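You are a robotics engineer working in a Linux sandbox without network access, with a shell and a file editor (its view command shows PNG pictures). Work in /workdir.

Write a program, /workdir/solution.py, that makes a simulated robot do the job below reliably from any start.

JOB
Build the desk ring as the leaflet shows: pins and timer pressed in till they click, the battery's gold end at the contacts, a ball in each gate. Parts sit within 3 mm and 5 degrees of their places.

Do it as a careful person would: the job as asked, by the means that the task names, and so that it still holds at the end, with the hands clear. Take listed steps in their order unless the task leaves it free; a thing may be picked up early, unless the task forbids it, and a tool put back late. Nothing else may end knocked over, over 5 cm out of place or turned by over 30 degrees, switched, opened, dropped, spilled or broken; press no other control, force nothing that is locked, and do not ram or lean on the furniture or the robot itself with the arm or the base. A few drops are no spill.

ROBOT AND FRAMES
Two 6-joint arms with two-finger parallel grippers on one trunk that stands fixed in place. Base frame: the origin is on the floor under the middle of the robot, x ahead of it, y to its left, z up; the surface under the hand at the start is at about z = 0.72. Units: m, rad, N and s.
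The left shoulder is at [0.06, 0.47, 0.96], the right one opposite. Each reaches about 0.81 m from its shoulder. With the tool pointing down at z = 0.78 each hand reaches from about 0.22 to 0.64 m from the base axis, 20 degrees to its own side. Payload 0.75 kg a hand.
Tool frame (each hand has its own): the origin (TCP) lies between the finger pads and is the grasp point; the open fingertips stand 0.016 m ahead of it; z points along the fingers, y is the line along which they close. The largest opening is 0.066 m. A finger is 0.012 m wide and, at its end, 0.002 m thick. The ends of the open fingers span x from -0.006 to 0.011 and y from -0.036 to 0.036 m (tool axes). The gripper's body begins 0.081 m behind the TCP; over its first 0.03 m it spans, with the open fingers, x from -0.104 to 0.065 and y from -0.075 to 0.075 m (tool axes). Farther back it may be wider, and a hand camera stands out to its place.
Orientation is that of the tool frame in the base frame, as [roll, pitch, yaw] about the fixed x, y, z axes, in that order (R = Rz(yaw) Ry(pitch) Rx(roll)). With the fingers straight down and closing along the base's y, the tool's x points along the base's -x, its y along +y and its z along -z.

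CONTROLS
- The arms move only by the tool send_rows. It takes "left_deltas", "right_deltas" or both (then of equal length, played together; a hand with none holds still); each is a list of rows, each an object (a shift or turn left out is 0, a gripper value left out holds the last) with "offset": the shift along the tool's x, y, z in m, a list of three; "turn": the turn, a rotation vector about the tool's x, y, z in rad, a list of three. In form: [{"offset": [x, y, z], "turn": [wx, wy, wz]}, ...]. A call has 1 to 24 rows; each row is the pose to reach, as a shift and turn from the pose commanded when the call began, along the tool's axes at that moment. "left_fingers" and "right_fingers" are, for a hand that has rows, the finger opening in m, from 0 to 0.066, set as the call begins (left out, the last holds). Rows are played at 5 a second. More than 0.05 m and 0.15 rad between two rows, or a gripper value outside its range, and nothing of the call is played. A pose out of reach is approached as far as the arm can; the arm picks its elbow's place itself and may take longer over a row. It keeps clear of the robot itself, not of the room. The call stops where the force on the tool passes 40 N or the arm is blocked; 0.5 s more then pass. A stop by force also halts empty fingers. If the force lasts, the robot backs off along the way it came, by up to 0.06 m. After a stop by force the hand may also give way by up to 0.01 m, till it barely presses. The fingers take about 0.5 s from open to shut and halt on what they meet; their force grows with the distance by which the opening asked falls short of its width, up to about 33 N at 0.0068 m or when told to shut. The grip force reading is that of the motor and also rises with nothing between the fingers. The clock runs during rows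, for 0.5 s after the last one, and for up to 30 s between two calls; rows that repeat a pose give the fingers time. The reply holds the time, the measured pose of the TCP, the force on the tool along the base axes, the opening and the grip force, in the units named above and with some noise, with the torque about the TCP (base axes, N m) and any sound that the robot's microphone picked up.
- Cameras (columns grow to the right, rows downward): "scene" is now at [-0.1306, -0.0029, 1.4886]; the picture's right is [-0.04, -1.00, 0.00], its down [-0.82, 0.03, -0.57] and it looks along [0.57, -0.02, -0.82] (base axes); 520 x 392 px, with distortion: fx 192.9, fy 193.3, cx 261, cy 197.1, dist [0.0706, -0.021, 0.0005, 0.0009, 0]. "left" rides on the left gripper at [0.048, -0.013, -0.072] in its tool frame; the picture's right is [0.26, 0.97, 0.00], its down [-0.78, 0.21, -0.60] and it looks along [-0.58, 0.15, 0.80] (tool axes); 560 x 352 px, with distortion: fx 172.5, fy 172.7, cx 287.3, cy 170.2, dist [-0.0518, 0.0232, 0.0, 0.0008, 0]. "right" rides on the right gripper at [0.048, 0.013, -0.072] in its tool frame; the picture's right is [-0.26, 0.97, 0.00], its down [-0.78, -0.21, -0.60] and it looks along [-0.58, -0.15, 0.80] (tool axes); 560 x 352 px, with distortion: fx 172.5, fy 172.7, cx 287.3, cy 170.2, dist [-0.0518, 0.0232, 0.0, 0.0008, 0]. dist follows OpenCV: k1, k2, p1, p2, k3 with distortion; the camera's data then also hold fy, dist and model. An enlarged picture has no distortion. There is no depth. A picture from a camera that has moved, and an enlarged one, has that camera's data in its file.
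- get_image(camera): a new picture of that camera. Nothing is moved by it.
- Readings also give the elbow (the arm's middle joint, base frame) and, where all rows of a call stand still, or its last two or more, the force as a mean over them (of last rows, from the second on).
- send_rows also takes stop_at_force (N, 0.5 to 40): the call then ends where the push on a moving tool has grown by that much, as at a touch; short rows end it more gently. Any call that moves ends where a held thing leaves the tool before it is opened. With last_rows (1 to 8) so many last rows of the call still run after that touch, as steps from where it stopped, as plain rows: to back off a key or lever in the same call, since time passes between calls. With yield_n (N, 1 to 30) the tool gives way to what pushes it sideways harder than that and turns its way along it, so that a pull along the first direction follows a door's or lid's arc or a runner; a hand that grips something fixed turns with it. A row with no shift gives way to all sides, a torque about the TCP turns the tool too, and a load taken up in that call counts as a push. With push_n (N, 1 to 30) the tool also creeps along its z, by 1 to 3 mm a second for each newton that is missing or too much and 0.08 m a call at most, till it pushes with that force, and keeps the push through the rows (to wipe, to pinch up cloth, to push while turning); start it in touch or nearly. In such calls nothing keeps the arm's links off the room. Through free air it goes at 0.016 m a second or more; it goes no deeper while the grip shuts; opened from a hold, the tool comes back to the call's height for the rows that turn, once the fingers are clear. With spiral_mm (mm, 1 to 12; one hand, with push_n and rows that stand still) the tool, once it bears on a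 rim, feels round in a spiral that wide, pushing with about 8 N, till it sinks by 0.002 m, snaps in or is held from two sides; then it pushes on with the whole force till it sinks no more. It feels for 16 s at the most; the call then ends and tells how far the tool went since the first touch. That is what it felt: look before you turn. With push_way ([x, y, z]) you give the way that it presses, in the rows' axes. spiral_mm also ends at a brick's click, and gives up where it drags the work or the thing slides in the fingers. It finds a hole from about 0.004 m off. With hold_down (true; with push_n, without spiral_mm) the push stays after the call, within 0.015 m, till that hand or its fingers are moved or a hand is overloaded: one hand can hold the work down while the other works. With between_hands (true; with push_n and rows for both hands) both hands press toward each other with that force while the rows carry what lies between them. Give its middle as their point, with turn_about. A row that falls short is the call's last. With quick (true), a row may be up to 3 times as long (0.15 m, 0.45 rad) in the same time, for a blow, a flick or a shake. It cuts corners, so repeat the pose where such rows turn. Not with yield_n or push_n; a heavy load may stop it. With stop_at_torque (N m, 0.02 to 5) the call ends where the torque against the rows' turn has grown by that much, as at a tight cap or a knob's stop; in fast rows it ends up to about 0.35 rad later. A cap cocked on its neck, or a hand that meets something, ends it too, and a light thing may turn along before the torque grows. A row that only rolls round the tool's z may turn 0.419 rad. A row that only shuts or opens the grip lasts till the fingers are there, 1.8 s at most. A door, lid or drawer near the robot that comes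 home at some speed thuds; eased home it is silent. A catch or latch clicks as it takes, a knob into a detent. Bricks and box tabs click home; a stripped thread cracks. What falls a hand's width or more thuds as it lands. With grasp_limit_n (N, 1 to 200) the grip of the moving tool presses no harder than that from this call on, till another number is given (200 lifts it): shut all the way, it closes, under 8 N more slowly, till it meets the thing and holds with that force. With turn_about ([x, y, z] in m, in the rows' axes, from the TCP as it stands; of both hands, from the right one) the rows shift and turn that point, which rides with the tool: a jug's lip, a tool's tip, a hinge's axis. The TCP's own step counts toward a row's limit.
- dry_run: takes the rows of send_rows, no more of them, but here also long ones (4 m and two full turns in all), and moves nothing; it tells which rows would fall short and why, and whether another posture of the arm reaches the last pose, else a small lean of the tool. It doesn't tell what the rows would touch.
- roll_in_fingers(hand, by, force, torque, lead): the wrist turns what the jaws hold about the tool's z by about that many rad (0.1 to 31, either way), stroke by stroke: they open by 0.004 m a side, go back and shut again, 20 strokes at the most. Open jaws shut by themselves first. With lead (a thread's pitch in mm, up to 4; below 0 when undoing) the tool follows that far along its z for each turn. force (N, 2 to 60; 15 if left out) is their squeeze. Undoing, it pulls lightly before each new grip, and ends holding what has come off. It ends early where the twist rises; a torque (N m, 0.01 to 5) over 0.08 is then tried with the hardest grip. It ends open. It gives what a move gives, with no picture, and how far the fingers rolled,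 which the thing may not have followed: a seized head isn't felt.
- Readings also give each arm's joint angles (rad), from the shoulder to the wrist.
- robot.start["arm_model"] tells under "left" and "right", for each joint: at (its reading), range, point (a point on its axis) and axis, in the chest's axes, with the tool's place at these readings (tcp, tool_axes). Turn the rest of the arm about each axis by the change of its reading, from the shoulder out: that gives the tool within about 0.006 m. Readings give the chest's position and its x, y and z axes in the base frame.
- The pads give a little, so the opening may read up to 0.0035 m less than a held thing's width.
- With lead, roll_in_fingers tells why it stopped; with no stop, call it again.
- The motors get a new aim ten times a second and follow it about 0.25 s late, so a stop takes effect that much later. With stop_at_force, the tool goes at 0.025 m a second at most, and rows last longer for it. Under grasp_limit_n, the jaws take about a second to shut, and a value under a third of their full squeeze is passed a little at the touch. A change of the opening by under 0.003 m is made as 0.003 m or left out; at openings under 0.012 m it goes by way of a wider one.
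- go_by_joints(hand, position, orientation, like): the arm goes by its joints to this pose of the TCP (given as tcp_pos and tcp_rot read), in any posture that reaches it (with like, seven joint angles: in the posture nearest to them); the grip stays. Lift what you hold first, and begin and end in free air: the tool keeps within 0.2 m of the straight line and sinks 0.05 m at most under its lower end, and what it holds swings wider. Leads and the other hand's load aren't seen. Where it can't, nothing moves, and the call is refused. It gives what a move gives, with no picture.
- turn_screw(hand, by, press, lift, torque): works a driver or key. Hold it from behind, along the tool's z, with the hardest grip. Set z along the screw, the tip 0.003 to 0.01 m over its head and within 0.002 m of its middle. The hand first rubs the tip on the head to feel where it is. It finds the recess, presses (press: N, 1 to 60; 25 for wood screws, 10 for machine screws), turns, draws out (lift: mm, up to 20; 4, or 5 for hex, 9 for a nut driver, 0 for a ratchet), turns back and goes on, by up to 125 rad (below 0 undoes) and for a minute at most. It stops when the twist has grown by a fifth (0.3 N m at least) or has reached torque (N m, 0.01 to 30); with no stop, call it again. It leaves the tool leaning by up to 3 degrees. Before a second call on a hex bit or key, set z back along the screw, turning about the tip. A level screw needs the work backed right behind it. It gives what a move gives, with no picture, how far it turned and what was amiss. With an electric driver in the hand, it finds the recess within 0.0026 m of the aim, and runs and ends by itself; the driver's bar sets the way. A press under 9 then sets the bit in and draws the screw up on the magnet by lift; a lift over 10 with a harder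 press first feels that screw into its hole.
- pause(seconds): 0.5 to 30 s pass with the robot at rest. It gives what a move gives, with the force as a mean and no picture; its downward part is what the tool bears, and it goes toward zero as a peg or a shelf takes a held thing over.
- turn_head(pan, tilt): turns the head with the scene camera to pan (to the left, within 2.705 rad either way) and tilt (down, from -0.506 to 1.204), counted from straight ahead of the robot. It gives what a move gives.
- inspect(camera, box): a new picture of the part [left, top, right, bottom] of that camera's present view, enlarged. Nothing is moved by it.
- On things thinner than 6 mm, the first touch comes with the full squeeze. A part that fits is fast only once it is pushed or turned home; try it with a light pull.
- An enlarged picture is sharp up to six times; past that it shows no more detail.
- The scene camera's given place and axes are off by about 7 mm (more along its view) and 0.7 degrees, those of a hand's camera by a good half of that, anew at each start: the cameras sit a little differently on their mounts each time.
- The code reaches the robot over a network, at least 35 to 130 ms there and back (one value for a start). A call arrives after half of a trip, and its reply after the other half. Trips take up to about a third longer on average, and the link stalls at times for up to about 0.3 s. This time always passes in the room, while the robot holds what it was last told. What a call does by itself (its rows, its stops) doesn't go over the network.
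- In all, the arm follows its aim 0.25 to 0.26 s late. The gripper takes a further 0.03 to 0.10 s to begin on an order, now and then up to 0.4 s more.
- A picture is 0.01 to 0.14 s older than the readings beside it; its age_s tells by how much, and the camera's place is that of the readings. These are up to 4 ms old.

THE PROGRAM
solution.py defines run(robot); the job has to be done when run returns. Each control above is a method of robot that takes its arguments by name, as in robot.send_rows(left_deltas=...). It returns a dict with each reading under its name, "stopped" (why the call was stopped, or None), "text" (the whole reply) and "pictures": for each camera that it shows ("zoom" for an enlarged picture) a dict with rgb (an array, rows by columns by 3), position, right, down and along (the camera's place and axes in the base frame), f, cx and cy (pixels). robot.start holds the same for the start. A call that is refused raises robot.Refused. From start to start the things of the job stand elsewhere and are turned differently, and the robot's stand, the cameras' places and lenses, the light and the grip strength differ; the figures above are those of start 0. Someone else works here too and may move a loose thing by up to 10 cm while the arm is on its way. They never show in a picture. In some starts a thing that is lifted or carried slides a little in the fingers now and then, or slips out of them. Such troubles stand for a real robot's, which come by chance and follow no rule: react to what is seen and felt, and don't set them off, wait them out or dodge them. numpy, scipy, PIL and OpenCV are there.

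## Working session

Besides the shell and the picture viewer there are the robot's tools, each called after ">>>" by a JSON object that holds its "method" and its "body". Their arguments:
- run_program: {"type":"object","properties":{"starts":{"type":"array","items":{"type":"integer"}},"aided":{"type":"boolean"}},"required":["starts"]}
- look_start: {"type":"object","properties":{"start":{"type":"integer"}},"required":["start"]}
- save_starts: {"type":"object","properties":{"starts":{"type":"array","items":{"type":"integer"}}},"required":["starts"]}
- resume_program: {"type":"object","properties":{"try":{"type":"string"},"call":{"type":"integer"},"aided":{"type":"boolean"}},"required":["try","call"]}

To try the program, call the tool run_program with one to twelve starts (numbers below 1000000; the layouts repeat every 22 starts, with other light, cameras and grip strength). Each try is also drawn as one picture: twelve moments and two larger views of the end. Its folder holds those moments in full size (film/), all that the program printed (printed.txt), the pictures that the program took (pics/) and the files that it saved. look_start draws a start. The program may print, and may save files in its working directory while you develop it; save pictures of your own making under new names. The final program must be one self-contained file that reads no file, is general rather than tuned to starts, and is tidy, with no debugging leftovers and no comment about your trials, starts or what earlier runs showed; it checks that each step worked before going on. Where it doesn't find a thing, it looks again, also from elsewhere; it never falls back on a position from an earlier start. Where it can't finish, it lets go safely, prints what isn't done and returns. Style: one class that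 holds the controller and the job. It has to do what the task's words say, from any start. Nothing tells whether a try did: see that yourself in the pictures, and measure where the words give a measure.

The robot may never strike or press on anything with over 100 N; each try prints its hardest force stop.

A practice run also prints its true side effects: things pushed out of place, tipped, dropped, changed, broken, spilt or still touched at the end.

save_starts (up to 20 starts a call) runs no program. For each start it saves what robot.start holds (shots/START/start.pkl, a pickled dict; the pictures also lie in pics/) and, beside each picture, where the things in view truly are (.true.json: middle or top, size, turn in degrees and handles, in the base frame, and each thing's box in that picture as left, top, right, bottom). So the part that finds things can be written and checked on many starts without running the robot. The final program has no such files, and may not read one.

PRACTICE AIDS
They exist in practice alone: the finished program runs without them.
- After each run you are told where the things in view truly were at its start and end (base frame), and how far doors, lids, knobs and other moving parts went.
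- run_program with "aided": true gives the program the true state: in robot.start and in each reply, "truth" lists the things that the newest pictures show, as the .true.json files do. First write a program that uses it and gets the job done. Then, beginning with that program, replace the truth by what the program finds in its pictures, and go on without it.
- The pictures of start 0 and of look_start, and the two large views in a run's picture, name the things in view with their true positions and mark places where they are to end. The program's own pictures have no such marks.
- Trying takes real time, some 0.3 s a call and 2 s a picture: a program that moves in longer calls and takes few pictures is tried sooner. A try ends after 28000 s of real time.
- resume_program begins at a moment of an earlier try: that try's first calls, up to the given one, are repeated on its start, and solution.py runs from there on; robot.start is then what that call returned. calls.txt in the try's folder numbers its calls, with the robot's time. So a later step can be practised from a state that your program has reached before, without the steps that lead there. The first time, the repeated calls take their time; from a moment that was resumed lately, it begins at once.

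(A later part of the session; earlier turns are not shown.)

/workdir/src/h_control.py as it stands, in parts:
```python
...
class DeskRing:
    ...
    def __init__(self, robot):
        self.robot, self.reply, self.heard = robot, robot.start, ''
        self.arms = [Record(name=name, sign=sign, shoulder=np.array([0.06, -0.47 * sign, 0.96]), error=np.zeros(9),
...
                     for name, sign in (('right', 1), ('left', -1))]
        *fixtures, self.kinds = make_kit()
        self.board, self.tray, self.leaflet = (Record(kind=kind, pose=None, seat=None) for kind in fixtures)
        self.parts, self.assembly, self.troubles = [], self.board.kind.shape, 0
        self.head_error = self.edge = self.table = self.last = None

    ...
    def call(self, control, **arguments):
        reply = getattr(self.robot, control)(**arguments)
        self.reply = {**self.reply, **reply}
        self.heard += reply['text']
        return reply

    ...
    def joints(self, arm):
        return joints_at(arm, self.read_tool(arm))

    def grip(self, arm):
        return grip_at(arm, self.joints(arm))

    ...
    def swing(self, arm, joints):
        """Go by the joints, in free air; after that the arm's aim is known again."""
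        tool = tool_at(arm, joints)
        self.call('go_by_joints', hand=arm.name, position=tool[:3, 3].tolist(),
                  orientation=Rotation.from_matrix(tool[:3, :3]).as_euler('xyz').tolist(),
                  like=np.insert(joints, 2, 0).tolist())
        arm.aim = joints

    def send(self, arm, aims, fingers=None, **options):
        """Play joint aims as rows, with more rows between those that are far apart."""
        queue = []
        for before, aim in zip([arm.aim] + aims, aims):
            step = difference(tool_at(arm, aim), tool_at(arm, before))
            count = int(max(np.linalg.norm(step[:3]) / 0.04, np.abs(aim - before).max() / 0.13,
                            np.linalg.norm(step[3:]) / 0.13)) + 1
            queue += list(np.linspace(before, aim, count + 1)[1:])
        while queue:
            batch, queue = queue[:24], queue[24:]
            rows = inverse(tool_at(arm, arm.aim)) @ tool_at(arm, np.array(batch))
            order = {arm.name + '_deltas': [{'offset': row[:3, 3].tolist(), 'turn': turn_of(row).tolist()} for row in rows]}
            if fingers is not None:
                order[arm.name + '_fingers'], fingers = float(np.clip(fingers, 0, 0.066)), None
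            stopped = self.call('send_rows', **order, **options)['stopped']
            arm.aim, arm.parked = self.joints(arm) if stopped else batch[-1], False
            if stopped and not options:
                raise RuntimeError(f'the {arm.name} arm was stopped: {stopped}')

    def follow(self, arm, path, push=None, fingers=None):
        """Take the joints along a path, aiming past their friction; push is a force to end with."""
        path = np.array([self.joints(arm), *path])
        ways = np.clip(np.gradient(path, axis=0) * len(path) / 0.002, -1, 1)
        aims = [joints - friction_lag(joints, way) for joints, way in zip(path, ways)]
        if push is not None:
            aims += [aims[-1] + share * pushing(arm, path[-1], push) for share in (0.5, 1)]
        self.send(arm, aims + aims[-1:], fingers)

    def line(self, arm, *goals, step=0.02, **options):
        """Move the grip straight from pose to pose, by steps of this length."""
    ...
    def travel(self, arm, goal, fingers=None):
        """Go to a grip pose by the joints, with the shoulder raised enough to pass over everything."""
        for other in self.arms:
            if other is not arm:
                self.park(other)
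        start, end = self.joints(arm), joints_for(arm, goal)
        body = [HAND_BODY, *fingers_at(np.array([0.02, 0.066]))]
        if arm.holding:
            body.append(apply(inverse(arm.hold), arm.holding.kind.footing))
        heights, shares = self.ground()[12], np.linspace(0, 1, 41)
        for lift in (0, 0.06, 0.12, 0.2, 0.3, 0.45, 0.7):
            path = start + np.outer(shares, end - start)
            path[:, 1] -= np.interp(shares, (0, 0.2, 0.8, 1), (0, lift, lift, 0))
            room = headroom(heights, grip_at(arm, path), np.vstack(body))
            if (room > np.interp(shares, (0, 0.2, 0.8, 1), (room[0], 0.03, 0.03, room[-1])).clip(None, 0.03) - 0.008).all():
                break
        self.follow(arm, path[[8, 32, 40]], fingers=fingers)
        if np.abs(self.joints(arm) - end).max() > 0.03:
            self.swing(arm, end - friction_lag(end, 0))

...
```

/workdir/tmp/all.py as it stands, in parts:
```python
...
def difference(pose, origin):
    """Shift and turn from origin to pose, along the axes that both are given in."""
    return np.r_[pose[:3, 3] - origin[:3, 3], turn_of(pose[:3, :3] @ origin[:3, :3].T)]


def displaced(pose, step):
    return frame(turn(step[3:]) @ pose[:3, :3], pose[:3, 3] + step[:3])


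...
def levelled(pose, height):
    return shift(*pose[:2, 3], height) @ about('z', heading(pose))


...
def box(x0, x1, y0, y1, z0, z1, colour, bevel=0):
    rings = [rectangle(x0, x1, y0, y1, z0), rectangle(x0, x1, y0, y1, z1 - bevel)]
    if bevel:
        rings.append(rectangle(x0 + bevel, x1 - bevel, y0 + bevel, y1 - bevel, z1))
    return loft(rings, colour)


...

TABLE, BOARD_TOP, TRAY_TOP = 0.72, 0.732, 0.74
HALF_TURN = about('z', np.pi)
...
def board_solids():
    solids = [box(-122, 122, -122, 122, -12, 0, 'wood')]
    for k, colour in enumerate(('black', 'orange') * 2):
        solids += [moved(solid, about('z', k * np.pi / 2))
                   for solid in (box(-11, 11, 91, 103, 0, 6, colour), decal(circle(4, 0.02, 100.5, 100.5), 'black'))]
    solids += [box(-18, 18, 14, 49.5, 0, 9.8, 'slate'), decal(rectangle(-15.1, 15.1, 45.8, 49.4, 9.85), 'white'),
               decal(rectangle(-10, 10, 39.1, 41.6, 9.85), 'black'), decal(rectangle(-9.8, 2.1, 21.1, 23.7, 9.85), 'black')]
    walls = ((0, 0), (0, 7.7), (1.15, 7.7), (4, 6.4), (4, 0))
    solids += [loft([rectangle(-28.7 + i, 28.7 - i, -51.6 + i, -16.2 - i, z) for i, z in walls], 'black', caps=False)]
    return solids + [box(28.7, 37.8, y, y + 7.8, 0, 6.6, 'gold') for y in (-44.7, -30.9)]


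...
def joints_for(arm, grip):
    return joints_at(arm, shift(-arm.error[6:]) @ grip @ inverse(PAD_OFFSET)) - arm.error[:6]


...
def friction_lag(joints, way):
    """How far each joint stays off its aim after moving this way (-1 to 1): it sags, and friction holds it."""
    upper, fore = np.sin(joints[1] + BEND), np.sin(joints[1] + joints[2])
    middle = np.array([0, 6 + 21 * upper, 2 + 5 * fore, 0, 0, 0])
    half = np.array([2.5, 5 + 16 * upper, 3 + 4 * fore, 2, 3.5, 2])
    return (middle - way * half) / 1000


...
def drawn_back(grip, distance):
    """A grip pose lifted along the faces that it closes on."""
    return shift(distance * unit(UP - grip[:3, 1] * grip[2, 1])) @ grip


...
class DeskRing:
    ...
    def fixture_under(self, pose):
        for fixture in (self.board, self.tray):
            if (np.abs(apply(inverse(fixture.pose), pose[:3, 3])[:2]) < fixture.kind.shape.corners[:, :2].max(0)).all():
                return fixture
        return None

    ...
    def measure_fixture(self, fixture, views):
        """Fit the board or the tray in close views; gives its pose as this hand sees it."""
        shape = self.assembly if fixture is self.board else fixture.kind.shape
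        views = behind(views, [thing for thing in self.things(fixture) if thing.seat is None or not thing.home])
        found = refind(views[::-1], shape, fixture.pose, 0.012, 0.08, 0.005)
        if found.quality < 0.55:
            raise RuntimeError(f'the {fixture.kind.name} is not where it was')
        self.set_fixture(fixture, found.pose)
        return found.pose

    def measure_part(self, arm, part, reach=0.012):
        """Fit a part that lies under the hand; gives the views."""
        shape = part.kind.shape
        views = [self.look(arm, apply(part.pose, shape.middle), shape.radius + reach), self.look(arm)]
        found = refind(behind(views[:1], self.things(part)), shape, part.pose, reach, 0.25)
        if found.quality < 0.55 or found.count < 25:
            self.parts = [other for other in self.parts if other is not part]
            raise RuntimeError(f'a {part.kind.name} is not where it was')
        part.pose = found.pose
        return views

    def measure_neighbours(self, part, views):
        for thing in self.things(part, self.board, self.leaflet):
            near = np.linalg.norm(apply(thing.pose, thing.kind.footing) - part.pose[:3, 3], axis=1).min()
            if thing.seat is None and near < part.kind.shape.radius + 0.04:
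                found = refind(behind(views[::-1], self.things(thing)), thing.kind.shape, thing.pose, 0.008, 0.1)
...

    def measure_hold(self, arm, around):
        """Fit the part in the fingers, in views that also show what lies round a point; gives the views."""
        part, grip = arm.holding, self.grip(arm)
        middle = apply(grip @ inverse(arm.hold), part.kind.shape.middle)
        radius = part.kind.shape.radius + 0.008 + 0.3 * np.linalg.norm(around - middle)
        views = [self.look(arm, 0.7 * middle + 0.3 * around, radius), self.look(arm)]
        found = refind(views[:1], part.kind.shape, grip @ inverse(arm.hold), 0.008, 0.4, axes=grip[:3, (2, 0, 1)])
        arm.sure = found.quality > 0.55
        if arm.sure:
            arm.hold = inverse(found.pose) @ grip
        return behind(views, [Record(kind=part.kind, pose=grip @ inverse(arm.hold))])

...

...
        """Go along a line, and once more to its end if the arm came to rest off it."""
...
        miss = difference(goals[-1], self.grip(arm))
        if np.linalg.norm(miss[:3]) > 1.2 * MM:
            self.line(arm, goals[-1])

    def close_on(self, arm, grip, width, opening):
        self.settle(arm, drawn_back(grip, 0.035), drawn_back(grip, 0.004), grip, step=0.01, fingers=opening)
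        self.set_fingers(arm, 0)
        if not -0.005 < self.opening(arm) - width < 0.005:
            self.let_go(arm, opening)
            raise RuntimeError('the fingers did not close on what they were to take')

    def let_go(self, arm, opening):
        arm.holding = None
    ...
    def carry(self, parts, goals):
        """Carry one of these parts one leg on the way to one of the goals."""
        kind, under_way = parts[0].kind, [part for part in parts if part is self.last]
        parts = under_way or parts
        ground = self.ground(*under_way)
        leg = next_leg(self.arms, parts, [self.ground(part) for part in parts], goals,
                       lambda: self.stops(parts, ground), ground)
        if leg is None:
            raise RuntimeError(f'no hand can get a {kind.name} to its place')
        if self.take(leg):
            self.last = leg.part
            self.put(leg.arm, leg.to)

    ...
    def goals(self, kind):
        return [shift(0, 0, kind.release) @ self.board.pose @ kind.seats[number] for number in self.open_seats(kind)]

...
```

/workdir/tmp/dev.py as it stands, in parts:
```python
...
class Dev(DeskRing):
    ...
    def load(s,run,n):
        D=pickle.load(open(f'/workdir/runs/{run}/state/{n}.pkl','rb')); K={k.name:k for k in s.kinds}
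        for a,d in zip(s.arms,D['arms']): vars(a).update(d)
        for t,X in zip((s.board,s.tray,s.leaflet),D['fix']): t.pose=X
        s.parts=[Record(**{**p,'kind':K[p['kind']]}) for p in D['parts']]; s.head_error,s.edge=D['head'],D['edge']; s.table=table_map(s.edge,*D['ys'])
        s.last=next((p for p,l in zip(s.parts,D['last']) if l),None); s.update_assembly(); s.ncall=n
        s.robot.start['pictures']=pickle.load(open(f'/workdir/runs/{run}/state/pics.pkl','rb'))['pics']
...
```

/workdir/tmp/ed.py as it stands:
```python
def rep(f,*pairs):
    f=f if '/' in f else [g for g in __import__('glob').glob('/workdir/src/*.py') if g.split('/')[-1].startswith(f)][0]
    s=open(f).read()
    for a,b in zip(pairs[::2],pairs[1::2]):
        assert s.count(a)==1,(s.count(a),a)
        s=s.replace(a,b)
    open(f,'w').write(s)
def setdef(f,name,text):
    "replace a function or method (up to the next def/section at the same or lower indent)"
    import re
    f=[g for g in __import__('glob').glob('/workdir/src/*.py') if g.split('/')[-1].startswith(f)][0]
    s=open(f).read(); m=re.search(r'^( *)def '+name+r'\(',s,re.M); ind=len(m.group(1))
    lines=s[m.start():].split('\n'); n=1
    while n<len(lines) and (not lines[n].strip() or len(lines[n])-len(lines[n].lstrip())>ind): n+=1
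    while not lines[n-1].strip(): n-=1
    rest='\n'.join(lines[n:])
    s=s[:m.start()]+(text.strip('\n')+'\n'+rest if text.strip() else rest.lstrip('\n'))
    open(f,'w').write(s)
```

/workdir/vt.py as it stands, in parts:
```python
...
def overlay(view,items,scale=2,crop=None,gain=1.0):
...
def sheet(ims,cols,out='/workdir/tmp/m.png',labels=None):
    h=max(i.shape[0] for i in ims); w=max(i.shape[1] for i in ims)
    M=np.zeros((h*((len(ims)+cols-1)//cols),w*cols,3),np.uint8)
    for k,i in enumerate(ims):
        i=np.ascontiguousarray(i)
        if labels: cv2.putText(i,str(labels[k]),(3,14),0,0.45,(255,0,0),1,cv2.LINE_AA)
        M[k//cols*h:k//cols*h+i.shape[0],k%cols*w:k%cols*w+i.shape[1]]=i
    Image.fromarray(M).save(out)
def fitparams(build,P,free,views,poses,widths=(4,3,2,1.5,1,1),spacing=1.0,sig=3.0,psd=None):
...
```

```bash
cd /workdir; tail -n +19 runs/016_start5/log.txt | cut -c1-330 | head -150
```

```text
[44 41s]   line settle [-1.  -0.8 -2.6][-0.1  0.1  0.1] F [ 4.9  5.7 -2. ] w48.8 
[46 41s]   line slide_board [-1.8  1.5  0. ][-0.1 -0.3  0. ] F [ 2.6  2.1 -4. ] w35.3 [-3.4  1.   0. ]
[48 41s]   line let_go [-0.7 -2.  -2.4][-0.3  0.1  0.2] F [ 0.  -0.1 -1.6] w49.2 
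[49 41s]   fit#2 fixture board q0.76 n450 [-1.1  0.2  0. ][ 0.   0.2 -0. ]
[49 41s] LEG coil block right cost 1.4 from [ 577.  -266.6  719.9] tilt 22 w 36.0 hold [ 4.8  0.  21.5] to [504.2 -37.2 732. ]
[51 41s]   travel right [ 572.2 -266.7  801.4] [ 0.1 -0.7  0.2][-0.2  0.   0.1]
[53 42s]   fit#3 part coil block q0.66 n362 [ 0.  -2.6 -2.6][ 0.2 -0.5  0.1]
[53 42s]   fit#4 neighbours gate block q0.72 n152 [ 0.  -2.3 -0.3][-0.1  0.2  0.2]
[54 42s]   line settle [0.1 0.6 0.7][ 0.1 -0.2  0. ] F [-2.7 -0.9  1.6] w50.2 
[56 42s]   line take [-3.  -0.6 -5.2][-0.2  0.6 -0.1] F [ 1.  -0.5 -4.7] w35.6 
[58 42s]   travel right [504.2 -42.  813.5] [-0.2 -2.4 -3.6][-0.5  0.   0.2]
[60 42s]   fit#5 hold coil block q0.74 n295 [-0.   0.1  0.1][-1.   0.3 -0.3]
[60 42s]   fit#6 fixture board q0.76 n900 [ 0.7 -1.7  0.3][ 0.1  0.  -0. ]
[61 42s]   line settle [-1.3 -1.1 -2.6][-0.1  0.  -0.1] F [-1.7 -0.8  0.7] w35.6 
[62 42s]   line settle [-0.9 -0.7 -2.8][-0.4  0.3 -0.1] F [-2.9 -2.2 -0.9] w35.6 
[63 42s]   line insert [ 0.1 -0.3 -0.4][ 0.1 -0.1 -0.1] F [ 1.6  0.1 13.9] w35.6 [-0. -0. -5.]
[65 42s]   line let_go [-1.4 -1.4 -2. ][-0.3  0.1 -0.2] F [ 2.   1.5 -1.7] w50.5 
[67 42s]   fit#7 part coil block q0.66 n358 [-0.4  0.2 -0.4][0.7 0.1 0.1]
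[67 43s]   fit#8 fixture board q0.75 n581 [-0.7  0.   0.4][ 0.   0.  -0.1]
[67 43s] PUT coil block seat 0 [ 0.3  0.3 -0.8][0.7 0.1 0.2]
[67 43s] LEG coil block right cost 2.9 from [ 701.6 -415.7  719.9] tilt 22 w 53.5 hold [ 0.  -4.8 29. ] to [310.2 -38.8 732. ]
[69 43s]   travel right [ 697.5 -413.3  809. ] [-0.6 -0.2 -0.6][ 0.2  0.3 -0.1]
[71 43s]   fit#9 part coil block q0.63 n366 [-2.4 -4.7 -2.9][-0.6  0.5 -0.2]
[72 43s]   line settle [ 0.8 -0.9 -0.4][-0.1  0.  -0.2] F [-7.6 -1.2  2.7] w65.3 
[73 43s]   line settle [ 0.8 -0.3 -0.6][ 0.1 -0.1 -0.1] F [ 9.2  1.1 -1.8] w65.3 
[75 43s]   line take [-1.2 -0.2 -7.1][ 0.   0.5 -0.3] F [ 0.7  0.5 -3.3] w53.5 
[77 43s]   travel right [314.9 -38.8 821. ] [-2.8 -1.5 -4.9][-0.4  0.2  0.1]
[79 43s]   fit#10 hold coil block q0.72 n318 [ 0.3 -0.   0.9][-0.2  0.3 -0.5]
[79 44s]   fit#11 fixture board q0.71 n900 [-0.   2.9  0. ][0.2 0.1 0.1]
[80 44s]   line settle [-0.9 -2.  -1.6][-0.4 -0.   0.1] F [-4.5 -4.4 -0.1] w53.5 
[81 44s]   line settle [-0.2 -1.2 -1. ][-0.  -0.1  0.2] F [-2.5 -2.  -0.7] w53.5 
[82 44s]   line insert [ 0.1 -0.3 -0.2][0.  0.1 0.3] F [-2.3 -5.4 14.6] w53.5 [-0. -0. -5.]
[84 44s]   line let_go [ 0.6 -0.6 -2. ][-0.3  0.2  0.2] F [ 0.4  1.  -3.2] w65.3 
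[86 44s]   fit#12 part coil block q0.68 n330 [-0.1 -0.7 -0.2][ 0.1 -0.   0. ]
[86 44s]   fit#13 fixture board q0.70 n702 [-0.3 -0.3 -0.3][ 0.1  0.  -0. ]
[86 44s] PUT coil block seat 1 [ 0.2 -0.4  0. ][-0. -0.  0.]
[86 44s] LEG gate block right cost 0.0 from [ 502.1 -463.9  719.9] tilt 0 w 41.8 hold [ 0.  0. 30.] to [ 406.8 -133.2  732. ]
[87 44s]   travel right [ 502.1 -463.9  809.9] [ 0.9  1.4 -2.8][-0.1  0.4  0.1]
[89 45s]   fit#14 part gate block q0.72 n450 [-3.7 -1.8 -1.7][-0.2  0.1  0.1]
[89 45s]   fit#15 neighbours tray q0.65 n50 [-3.8 -1.3  0. ][-0.1  0.2 -0.2]
[90 45s]   line settle [1.3 0.8 1.6][ 0.1 -0.1  0.1] F [-1.  -0.7  0.8] w55.4 
[91 45s]   line settle [0.1 0.7 0.3][ 0.1 -0.1  0.1] F [1.2 0.5 1.7] w55.4 
[93 45s]   line take [-2.1 -0.  -3.3][0.1 0.5 0.1] F [-0.7  0.2 -3.4] w40.9 
[94 45s]   travel right [ 406.8 -133.2  822. ] [ 1.6 -1.1  0.2][-0.2  0.3 -0. ]
[96 45s]   fit#16 hold gate block q0.71 n421 [-0.  -0.  -0.4][ 0.2  0.1 -0.1]
[96 45s]   fit#17 fixture board q0.80 n658 [-1.3 -2.2  0.1][-0.1  0.1 -0.1]
[97 45s]   line settle [-0.3 -0.8  0.5][-0.1  0.1 -0. ] F [0.4 0.6 1.8] w40.9 
[98 45s]   line insert [ 0.7  0.3 -0.1][ 0.1 -0.1  0. ] F [ 0.  -1.5 10.9] w40.9 [-0. -0. -5.]
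[100 45s]   line let_go [-0.7 -1.1 -4.1][-0.2  0.2 -0.1] F [-1.3 -1.1 -3.4] w55.8 
[102 46s]   fit#18 part gate block q0.65 n450 [0.3 0.3 0.2][-0.2  0.3  0. ]
[102 46s]   fit#19 fixture board q0.73 n458 [-0.  -0.1 -0.1][ 0.   0.1 -0. ]
[102 46s] PUT gate block seat 1 [0.4 0.5 0.3][-0.2  0.2  0. ]
[102 47s] LEG gate block right cost 2.1 from [ 545.9 -346.1  719.7] tilt 7 w 41.8 hold [ 1.6  0.  29.9] to [335.  45. 732.]
[103 47s]   travel right [ 545.7 -347.6  809.6] [0.9 0.8 0.6][0.1 0.3 0.1]
[105 47s]   fit#20 part gate block q0.74 n450 [-2.2  0.8 -1.3][ 0.3  0.1 -0.1]
[106 47s]   line settle [ 1.9 -0.2 -1.1][ 0.1 -0.1  0.3] F [-0.7  0.2  0.9] w55.8 
[107 47s]   line settle [ 1.6 -0.3 -1. ][ 0.1 -0.1  0.3] F [ 4.1  1.4 -2.4] w55.8 
[109 47s]   line take [-1.7 -1.1 -4.9][-0.1  0.2  0.1] F [ 0.2  0.4 -2.5] w40.9 
[111 47s]   travel right [333.6  44.2 821.9] [-1.8 -0.2 -2.6][-0.2  0.  -0.3]
[113 48s]   fit#21 hold gate block q0.74 n431 [0.2 0.2 2.4][-0.1  0.3 -0.3]
[113 48s]   fit#22 fixture board q0.71 n701 [ 3.1  1.  -0.3][0.1 0.  0.1]
[114 48s]   line put [-1.4  0.3  0.3][-0.1 -0.  -0.2] F [-3.2 -7.2  7. ] w40.9 [-0.  -0.  -1.5]
[116 48s]   line let_go [ 0.1  0.6 -4.4][-0.5  0.2 -0.1] F [-0.8 -0.9 -2.1] w55.8 
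[118 48s]   fit#23 part gate block q0.69 n450 [-1.5  0.4  0.2][-0.   0.2 -0.1]
[118 48s]   fit#24 fixture board q0.65 n696 [ 0.1  0.4 -0.2][0.  0.  0.1]
[118 48s] PUT gate block seat None [-72.  -13.6   0.3][ 0.   0.1 29.9]
[118 48s] LEG gate block left cost 0.0 from [336.4  46.3 732.3] tilt 0 w 41.8 hold [ 0.  0. 30.] to [408.5  60.  732. ]
[120 48s]   travel right [ 300. -600. 1030.] [ 0.9 -1.7 -4.9][0.4 0.7 0.1]
[121 49s]   travel left [336.5  46.3 822.3] [-1.1 -1.1  0.3][ 0.1  0.1 -0.4]
[123 49s]   fit#25 part gate block q0.71 n437 [-4.3 -2.8  0.5][ 0.1 -0.  -0.1]
[124 49s]   line settle [-0.1  0.6 -0.1][ 0.2  0.2 -0.1] F [0.1 0.4 1.1] w56.1 
[126 49s]   line take [-0.6  1.5 -4.7][ 0.5  0.3 -0.3] F [ 0.   0.9 -2.6] w40.9 
[128 49s]   travel left [408.5  60.  822. ] [-0.6  1.3 -1.6][ 0.2  0.1 -0.1]
[130 49s]   fit#26 hold gate block q0.78 n428 [ 0.4 -0.  -0.4][0.  0.1 0.3]
[130 50s]   fit#27 fixture board q0.79 n755 [-3.5 -2.3  0.2][-0.  -0.1 -0.1]
[131 50s]   line settle [1.  0.7 0.6][-0.2 -0.   0.1] F [ 1.1 -0.7  0.5] w40.9 
[132 50s]   line settle [0.4 1.3 0.1][0.  0.1 0.1] F [-3.1  4.   0.7] w40.9 
[133 50s]   line insert [ 0.4 -0.6 -0.2][-0.  -0.1  0.2] F [-1.8  3.3 13.8] w40.9 [-0. -0. -5.]
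[135 50s]   line let_go [-1.2  0.8 -3.7][0.3 0.3 0. ] F [-0.4  0.7 -2. ] w55.8 
[137 50s]   fit#28 part gate block q0.72 n450 [ 0.1 -0.4  0.5][-0.2  0.   0. ]
[137 50s]   fit#29 fixture board q0.75 n584 [-0.2 -0.   0.2][ 0.1 -0.1  0.1]
[137 50s] PUT gate block seat 0 [ 0.5 -0.4  0.2][-0.2  0.1 -0.1]
[137 51s] LEG grey curve left cost 4.8 from [427.  197.9 719.9] tilt 0 w 36.3 hold [ 0.  0. 30.] to [344.4 151.5 720. ]
[139 51s]   travel left [427.  197.9 809.9] [ 0.8  1.4 -3.2][ 0.3 -0.1 -0.2]
[141 51s]   fit#30 part grey curve q0.64 n450 [-0.8  0.9 -0.9][-0.1 -0.2 -0. ]
[141 52s]   fit#31 neighbours battery q0.79 n464 [ 1.   2.4 -2.8][-0.4  0.3  1.2]
[142 52s]   line settle [1.3 0.6 0.3][ 0.1 -0.  -0.1] F [-2.8  2.   1.4] w49.8 
[143 52s]   line settle [ 1.  -2.1  0.4][-0.1 -0.3  0. ] F [ 3.2 -1.1 -0.8] w49.8 
[145 52s]   line take [-0.4  0.7 -4.5][0.5 0.7 0. ] F [-0.5  0.7 -3.2] w36.3 
[146 52s]   travel left [344.4 151.5 810. ] [-0.3  0.3 -2.6][ 0.3 -0.   0.1]
[148 52s]   fit#32 hold grey curve q0.76 n450 [-0.3 -1.5 -1.1][ 0.2  0.8 -0.9]
[149 52s]   line put [ 3.2 -2.3 -1. ][-0.2 -0.3 -0. ] F [-0.7  1.4  1.1] w36.0 [-0.  -0.  -1.5]
[151 52s]   line let_go [-1.5  1.  -3.8][-0.   0.2  0.1] F [ 0.   0.8 -2.9] w51.2 
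[153 52s]   fit#33 part grey curve q0.69 n450 [ 3.  -2.8 -1.1][-0.  -0.3 -0.1]
[153 52s] PUT grey curve seat None [ 28.8 106.1 -13.1][   0.4   -0.1 -150.3]
[153 54s] LEG grey curve right cost 2.8 from [347.4 148.7 718.8] tilt 23 w 36.3 hold [36.  -9.8 29. ] to [ 481.6 -115.7  732. ]
[155 54s]   travel left [ 300.  600. 1030.] [ 0.3 -0.  -3.3][-0.5  0.9  0.1]
[157 54s]   travel right [328.2 116.6 807.8] [-3.6 -1.  -2.8][-0.1  0.2 -0.3]
[159 54s]   fit#34 part grey curve q0.59 n450 [ 6.7  2.7 -1.1][ 0.1 -0.  -0.1]
[160 54s]   line settle [-0.7  0.1 -1.7][-0.2 -0.  -0. ] F [-0.9 -1.   0.9] w49.8 
[161 54s]   line settle [-1.   0.1 -1.6][-0.1  0.1 -0. ] F [ 2.   5.1 -2.1] w49.8 
[163 54s]   line take [-0.3 -1.  -7.5][-0.7  0.5 -0. ] F [-0.2 -1.2 -2.4] w36.3 
[164 54s]   travel right [ 449.3 -134.3  821. ] [-1.8 -1.  -6.5][-0.2  0.2  0.2]
[166 54s]   fit#35 hold grey curve q0.77 n450 [ 0.9 -0.2  1.6][-0.1  0.3 -0. ]
[166 54s]   fit#36 fixture board q0.78 n562 [ 1.7  0.5 -0.1][-0.2 -0.  -0.2]
[167 54s]   line settle [-0.8 -1.2 -1. ][-0.3  0.3 -0.2] F [-1.  -1.5  2.1] w36.3 
[168 55s]   line settle [-0.1 -0.5 -0.5][-0.   0.1 -0.2] F [ 0.9 -0.2 -1.5] w36.3 
[169 55s]   line insert [-0.4  1.1 -0.3][-0.  -0.1 -0.4] F [-2.5 -1.7 10.3] w36.3 [-0. -0. -5.]
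[171 55s]   line let_go [-1.  -0.5 -5.8][-0.3  0.3 -0.3] F [-0.6 -0.8 -1.6] w51.2 
[173 55s]   fit#37 part grey curve q0.75 n450 [-0.4  0.7  0.3][ 0.  -0.  -0.4]
[173 55s]   fit#38 fixture board q0.76 n768 [ 0.1  0.3 -0.2][-0.3 -0.  -0.2]
[173 55s] PUT grey curve seat 0 [-0.2  0.7 -0.1][ 0.4 -0.  -0.2]
[173 55s] LEG grey curve left cost 0.5 from [579.4 143.8 720. ] tilt 15 w 36.3 hold [-14.1  -1.4  29.6] to [330.6  38.1 732. ]
[175 55s]   travel right [ 300. -600. 1030.] [-0.   0.4 -3.6][0.1 0.8 0.2]
[177 55s]   travel left [571.7 155.8 809.6] [-3.2  1.4 -0.4][ 0.2  0.1 -0.3]
[179 56s]   fit#39 part grey curve q0.64 n450 [ 0.4  1.9 -1.1][-0.2  0.6  0. ]
[180 56s]   line settle [ 2.  -1.9  2. ][-0.1 -0.6 -0.1] F [-1.5  0.8  1.4] w50.2 
[181 56s]   line settle [ 0.6 -0.3  0.5][-0.  -0.2 -0.1] F [ 2.6 -1.2  0.8] w50.2 
[183 56s]   line take [-0.4 -0.4 -5.9][ 0.2  0.5 -0.2] F [ 2.  -0.7 -2.6] w35.3 
[185 56s]   travel left [321.5  27.1 821.6] [ 0.6 -0.2 -0.7][-0.1 -0.1  0.1]
[187 56s]   fit#40 hold grey curve q0.79 n450 [-0.7 -0.  -0.3][ 0.7  0.3 -0.5]
[187 56s]   fit#41 fixture board q0.80 n505 [-1.5 -1.  -0.4][0.2 0.1 0.4]
[188 56s]   line settle [-1.2  0.7 -1.3][0.2 0.1 0.2] F [-2.   5.2  0.1] w35.3 
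[189 56s]   line settle [-0.4  0.1 -0.3][ 0.1 -0.   0.2] F [-0.3  0.2 -2.3] w35.3 
[190 56s]   line insert [ 0.7 -0.6 -0.2][-0.  -0.1  0.2] F [-4.8  7.6 12. ] w35.3 [-0. -0. -5.]
[192 56s]   line let_go [-0.8 -0.5 -2.3][ 0.1  0.3 -0. ] F [-0.2  0.1 -1.9] w50.2 
[194 56s]   fit#42 part grey curve q0.76 n450 [ 0.4 -0.6  0. ][ 0.  -0.1  0.2]
[194 57s]   fit#43 fixture board q0.75 n743 [-0.  -0.2 -0.7][ 0.4  0.2 -0.1]
[194 57s] PUT grey curve seat 1 [ 0.3 -0.7 -0.1][-0.4 -0.3  0.3]
[194 57s] LEG green curve left cost 0.4 from [574.5 372.  719.9] tilt 7 w 36.3 hold [-12.6  -1.1  29.9] to [481.6  36.7 732. ]
[196 57s]   travel left [576.8 359.6 809.8] [ 2.4 -1.3 -0.3][-0.2 -0.6  0.1]
[198 57s]   fit#44 part green curve q0.78 n450 [-2.1  2.8 -0.4][0.  0.2 0.1]
[198 57s]   fit#45 neighbours green curve q0.95 n122 [-2.3  2.9  0.1][-0.   0.1 -0.2]
[199 57s]   line settle [ 1.  -0.3  0.5][ 0.2  0.4 -0.1] F [-5.7  1.7  1.7] w50.2 
[201 57s]   line take [-1.5 -0.6 -3. ][0.  0.4 0.1] F [-0.4 -0.6 -2.8] w35.3 
[202 57s]   travel left [472.   44.8 821.9] [-1.3 -2.3 -3.7][ 0.1 -0.1  0.1]
[204 58s]   fit#46 hold green curve q0.72 n450 [ 1.   0.3 -0.8][-0.2  0.4  0.4]
[204 58s]   fit#47 fixture board q0.74 n465 [ 1.4  0.9 -1.1][ 0.2 -0.1  0.1]
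[205 58s]   line settle [ 0.   1.  -1.8][ 0.4  0.1 -0. ] F [0.  0.7 1.8] w35.3 
[206 58s]   line settle [ 0.1  0.8 -1.7][ 0. -0.  0.] F [ 2.9 -4.2 -2.6] w35.3 
[207 58s]   line insert [ 2.6 -0.1  9.3][-0.2 -0.2  0.1] F [-7.3  9.9 20.2] w35.3 [-0. -0. -5.]
[208 58s]   !! send_rows stopped in row 2 (left hand): it sank and bears again, or is held from two sides; the commanded pose is now the measured one the left tool went since the first touch: [-0.0039, 0.0014, -0.009] / stopped in row 2 (left hand): it sank and bears again, or is held from two sides; the commanded pose is now th
[210 58s]   line let_go [ 2.4 -0.6  8.7][-0.8 -0.7  0.2] F [-0.4  0.6 -2. ] w50.2 
[212 58s]   fit#48 part green curve q0.69 n450 [-1.4  2.1 -0. ][ 0.1 -0.4  0.6]
[212 58s]   fit#49 fixture board q0.76 n460 [-1.3  1.3 -0.4][ 0.1 -0.  -0.1]
[212 58s] PUT green curve seat 0 [-0.3  1.   0.3][ 0.  -0.3  0.8]
[212 59s] LEG green curve left cost 1.0 from [431.8 391.  720. ] tilt 23 w 36.3 hold [ 4.8  0.  29. ] to [ 328.7 -113.9  732. ]
[213 59s]   travel left [436.3 392.9 809. ] [ 5.4 -2.4  4.2][-1.5 -1.   0.1]
[215 59s]   fit#50 part green curve q0.72 n450 [-0.4 -1.6  0. ][-0.1 -0.4  0.2]
[215 59s]   fit#51 neighbours battery q0.75 n252 [-2.8 -3.1 -0.3][-0.5 -0.1 -0.7]
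```

```bash
cd /workdir; grep -A22 '^\[215.*fit#51' runs/016_start5/log.txt | cut -c1-600; grep '!!' runs/016_start5/log.txt | cut -c1-600; grep -n "^20[5-9] \|^21[0-1] " runs/016_start5/calls.txt; python - <<'EOF'
exec(open('/workdir/vt.py').read())
fs=[3,5,6,7,30,34,46,47]
sheet([cv2.resize(np.array(Image.open(f'/workdir/runs/016_start5/fits/{k:03d}.jpg')),None,fx=.7,fy=.7,interpolation=cv2.INTER_AREA) for k in fs],2,labels=fs)
EOF
```

```text
[215 59s]   fit#51 neighbours battery q0.75 n252 [-2.8 -3.1 -0.3][-0.5 -0.1 -0.7]
[216 59s]   line settle [ 6.3 -3.3  6. ][-1.2 -1.1  0.1] F [-3.6  0.6  1. ] w50.2 
[217 59s]   line settle [ 6.8 -5.8  5.4][-1.2 -1.4 -0.1] F [1.9 0.  1.1] w50.2 
[219 59s]   line take [ 6.1 -2.8  4.7][-1.4 -1.2 -0.2] F [ 0.8 -1.  -2.6] w36.3 
[221 59s]   travel left [ 325.3 -110.5  821. ] [ 4.2 -2.  15.6][-1.4 -1.   0.2]
[223 59s]   fit#52 hold green curve q0.74 n450 [ 2.1 -3.5 -5.5][-2.   0.3 -0.2]
[223 60s]   fit#53 fixture board q0.73 n357 [ 1.5 -2.5  0.2][ 0.  -0.2 -0.2]
[224 60s]   line settle [ 3.8 -5.7 17.7][-1.5 -1.2 -0.2] F [ 1.7 -5.3 -1.9] w36.3 
[225 60s]   line settle [ 3.  -2.3 12.1][-0.6 -0.9 -0.3] F [-1.2  4.   1.3] w36.0 
[226 60s]   line insert [ 3.6 -5.2 15.3][-1.6 -1.1 -0.1] F [-2.7  4.4 12.2] w36.0 [-0. -0. -5.]
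[227 60s]   !! send_rows None the left tool went since the first touch: [-0.0008, -0.0029, -0.0021]
[229 60s]   line let_go [ -3.6 -10.6  12.8][-0.7 -0.8 -0.1] F [-0.4  1.5 -1.9] w51.2 
[231 60s]   fit#54 part green curve q0.29 n450 [-8.  -3.9  0.5][ 0.4 -0.2 -4.8]
[231 60s] TROUBLE a green curve is not where it was
[234 60s]   travel left [ 300.  600. 1030.] [-3.  -1.2 -0.4][-0.4  0.4  0.1]
[245 90s] SURVEY edge 0.29 board [406.8 -40. ] -90 missing [] [('time', 333, -376, 725), ('pin', 419, -248, 723), ('pin', 420, -296, 723), ('pin', 422, -392, 723), ('pin', 421, -344, 723), ('ball', 338, -190, 728), ('ball', 324, -310, 728), ('gree', 337, -124, 747), ('batt', 431, 272, 726)]
[245 90s] TROUBLE no hand can get a green curve to its place
[256 93s] SURVEY edge 0.29 board [406.8 -40. ] -90 missing [] [('time', 333, -376, 725), ('pin', 419, -248, 723), ('pin', 420, -296, 723), ('pin', 422, -392, 723), ('pin', 421, -344, 723), ('ball', 338, -190, 728), ('ball', 324, -310, 728), ('gree', 337, -124, 747), ('batt', 431, 272, 726)]
[256 93s] TROUBLE no hand can get a green curve to its place
[267 95s] SURVEY edge 0.29 board [406.8 -40. ] -90 missing [] [('time', 333, -376, 725), ('pin', 419, -248, 723), ('pin', 420, -296, 723), ('pin', 422, -392, 723), ('pin', 421, -344, 723), ('ball', 338, -190, 728), ('ball', 324, -310, 728), ('gree', 337, -124, 747), ('batt', 431, 272, 726)]
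[267 95s] TROUBLE no hand can get a green curve to its place
[278 97s] SURVEY edge 0.29 board [406.8 -40. ] -90 missing [] [('time', 333, -376, 725), ('pin', 419, -248, 723), ('pin', 420, -296, 723), ('pin', 422, -392, 723), ('pin', 421, -344, 723), ('ball', 338, -190, 728), ('ball', 324, -310, 728), ('gree', 337, -124, 747), ('batt', 431, 272, 726)]
[278 98s] TROUBLE no hand can get a green curve to its place
[208 58s]   !! send_rows stopped in row 2 (left hand): it sank and bears again, or is held from two sides; the commanded pose is now the measured one the left tool went since the first touch: [-0.0039, 0.0014, -0.009] / stopped in row 2 (left hand): it sank and bears again, or is held from two sides; the commanded pose is now the measured one
[227 60s]   !! send_rows None the left tool went since the first touch: [-0.0008, -0.0029, -0.0021]
205:205 401.9 s send_rows
206:206 403.1 s send_rows
207:207 405.3 s send_rows
208:208 408.5 s send_rows
209:209 410.0 s send_rows
210:210 411.8 s send_rows
211:211 411.9 s inspect
```

View /workdir/tmp/m.png

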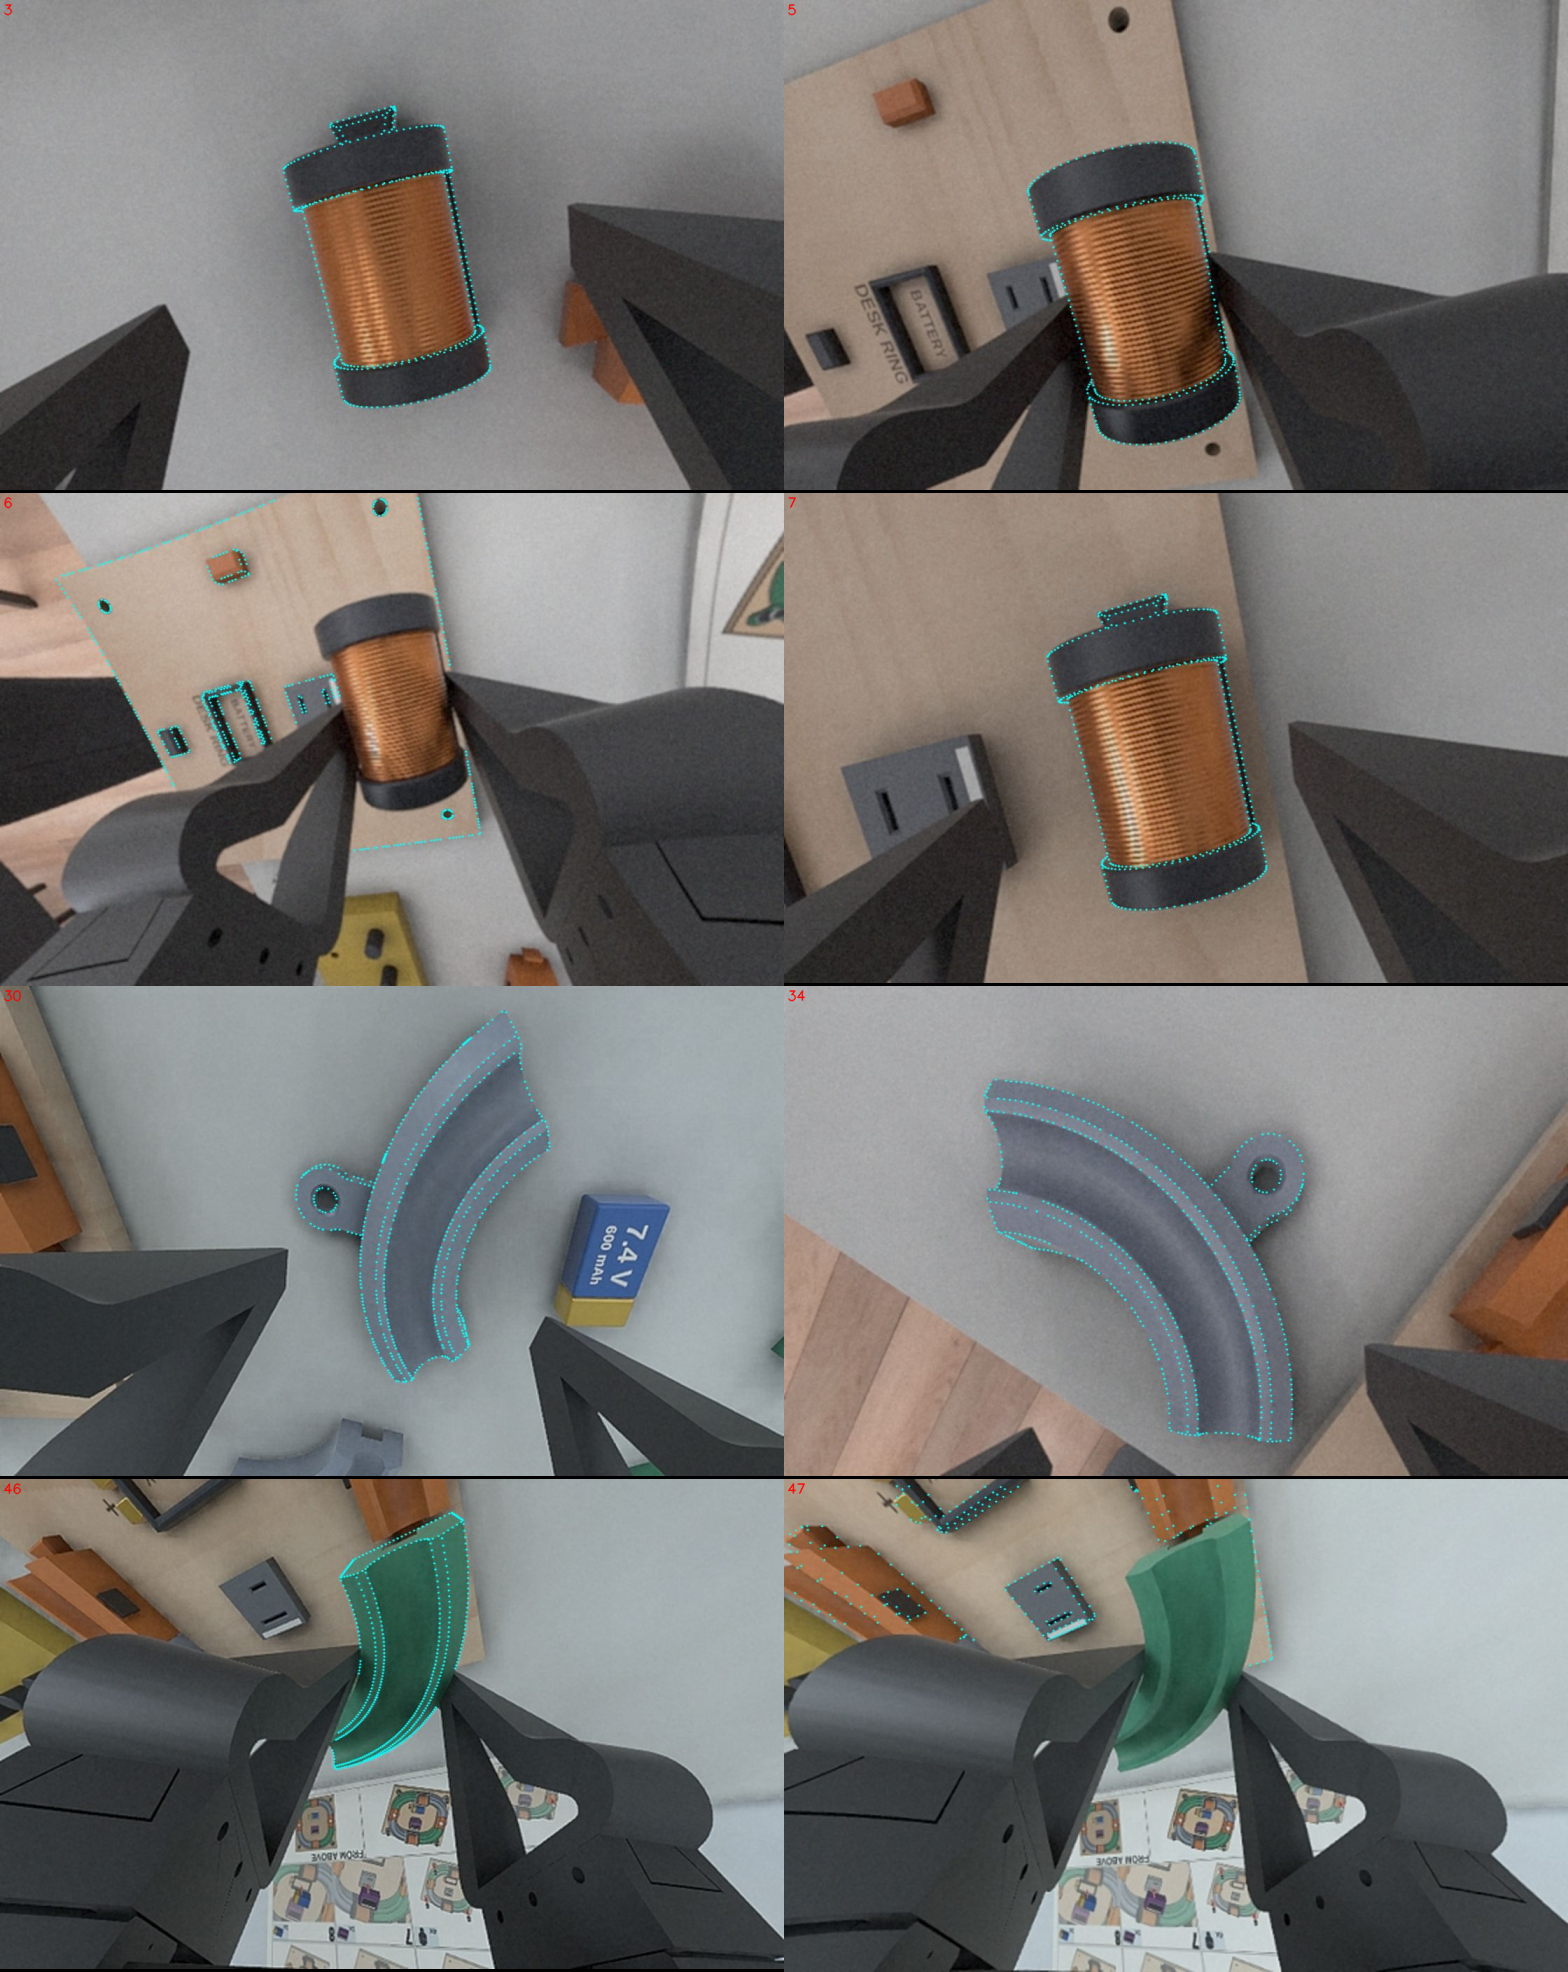

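```bash
cd /workdir; python - <<'EOF'
exec(open('/workdir/vt.py').read())
T=pickle.load(open('runs/013_start27/truth.pkl','rb')); seen=set()
for t in T:
    if t['name'] not in seen: seen.add(t['name']); print(t['name'],t['centre'],t['size'])
def loadfit(f):
    d=pickle.load(open(f,'rb')); vs=[]
    for v in d['views']:
        v=Record(**v,maps=None,hiding=[(Record(triangles=t.astype(float),middle=m,radius=r),p) for t,m,r,p in d['hiding']]); v.tone=cv2.GaussianBlur(v.rgb.astype(np.float32),(0,0),.6); vs.append(v)
    d['views']=vs; return d
D=[loadfit(f'runs/016_start5/fits/{k:03d}.pkl') for k in (2,6,11,17,22,27,36,41)]
def build(P):
    s=board_solids(); s[0]=box(-P['h'],P['h'],-P['h'],P['h'],-P['t'],0,'wood'); return s
fitparams(build,dict(h=122,t=12),['h','t'],[d['views'][0] for d in D],[d['pose'] for d in D],spacing=2)
ims=[overlay(d['views'][0],[],2,gain=1.3) for d in D[:2]+D[3:5]]
sheet(ims,2)
EOF
cat >> vt.py <<'EOF'
def loadfit(f):
    d=pickle.load(open(f,'rb')); vs=[]
    for v in d['views']:
        v=Record(**v,maps=None,hiding=[(Record(triangles=t.astype(float),middle=m,radius=r),p) for t,m,r,p in d['hiding']]); v.tone=cv2.GaussianBlur(v.rgb.astype(np.float32),(0,0),.6); vs.append(v)
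    d['views']=vs; return d
def showfits(run,ks,cols=2,s=.7):
    d=glob.glob(f'/workdir/runs/{run}*')[0]
    sheet([cv2.resize(np.array(Image.open(f'{d}/fits/{k:03d}.jpg')),None,fx=s,fy=s,interpolation=cv2.INTER_AREA) for k in ks],cols,labels=ks)
EOF
```

```text
ring board [0.514, -0.065, 0.732] [0.244, 0.244, 0.024]
coil block [0.579, -0.264, 0.743] [0.074, 0.036, 0.047]
gate block [0.547, -0.341, 0.735] [0.074, 0.042, 0.029]
grey ring curve [0.432, 0.198, 0.734] [0.124, 0.078, 0.029]
green ring curve [0.44, 0.399, 0.734] [0.124, 0.078, 0.029]
runner ball [0.34, -0.184, 0.728] [0.016, 0.016, 0.016]
battery pack [0.446, 0.28, 0.729] [0.048, 0.026, 0.018]
ring pin [0.421, -0.244, 0.74] [0.016, 0.016, 0.033]
[0.76, 0.73, 0.66, 0.8, 0.66, 0.7, 0.68, 0.7] h=121.97(0.04) t=12.00(3.00)
```

```bash
cd /workdir; python - <<'EOF'
exec(open('tmp/ed.py').read())
rep('c',"0.72, 0.732, 0.74","0.72, 0.734, 0.74","box(-122, 122, -122, 122, -12, 0, 'wood')","box(-122, 122, -122, 122, -14, 0, 'wood')")
rep('h',"""            stopped = self.call('send_rows', **order, **options)['stopped']
            arm.aim, arm.parked = self.joints(arm) if stopped else batch[-1], False
            if stopped and not options:
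                raise RuntimeError(f'the {arm.name} arm was stopped: {stopped}')
""","""            stopped = self.call('send_rows', **order, **options)['stopped']
            arm.aim, arm.parked = batch[-1], False
            if stopped or options:
                arm.aim, arm.in_step = self.joints(arm) - friction_lag(self.joints(arm), 0), False
            if stopped and not options:
                raise RuntimeError(f'the {arm.name} arm was stopped: {stopped}')
""","        arm.aim = joints\n","        arm.aim, arm.in_step = joints, True\n",
"aims = [joints - friction_lag(joints, way) for","aims = [joints - friction_lag(joints, way) + arm.trim for",
"""        start, end = self.joints(arm), joints_for(arm, goal)
""","""        if self.grip(arm)[2, 3] < TABLE + 0.07:
            self.line(arm, drawn_back(self.grip(arm), HOVER))
        start, end, arm.trim = self.joints(arm), joints_for(arm, goal), np.zeros(6)
""","if np.abs(self.joints(arm) - end).max() > 0.03:","if np.abs(self.joints(arm) - end).max() > 0.025 or not arm.in_step:",
"aim=None, camera=None, calibrated=False, parked=False, holding=None, hold=None, sure=True)",
"aim=None, in_step=False, trim=np.zeros(6), camera=None, calibrated=False, parked=False,\n                            holding=None, hold=None, sure=True)")
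setdef('i','settle','''
    def settle(self, arm, *goals, **options):
        """Come down along a line; if the arm rests off its end, allow for that and come down to it anew."""
        self.line(arm, *goals, **options)
        above = drawn_back(goals[-1], 0.006)
        for _ in range(2):
            miss = np.linalg.norm((goals[-1] - self.grip(arm))[:3, 3])
            if miss > 0.007:
                raise RuntimeError(f'something is in the way of the {arm.name} hand')
            if miss < MM:
                break
            goal = joints_for(arm, goals[-1])
            arm.trim += (goal - self.joints(arm)) * (np.abs(goal - joints_for(arm, above)) > 0.002)
            self.line(arm, above, goals[-1], step=0.003)
''')
rep('i',"found.quality < 0.55:\n            raise RuntimeError(f'the {fixture","found.quality < 0.45:\n            raise RuntimeError(f'the {fixture",
"found.quality < 0.55 or found.count < 25","found.quality < 0.45 or found.count < 25","arm.sure = found.quality > 0.55","arm.sure = found.quality > 0.45",
"""                if found.quality > 0.6 and found.count > 40:
                    thing.pose = levelled(found.pose, TABLE) if thing is self.tray else found.pose
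""","""                if found.quality > 0.55 and found.count > 40:
                    thing.pose = displaced(thing.pose, difference(found.pose, thing.pose) * (1, 1, 0, 0, 0, 1))
""",
"[part for part in parts if part is self.last]","[part for part in parts if part is self.last or self.fixture_under(part.pose) is self.board]")
EOF
```

```text
(no output)
```

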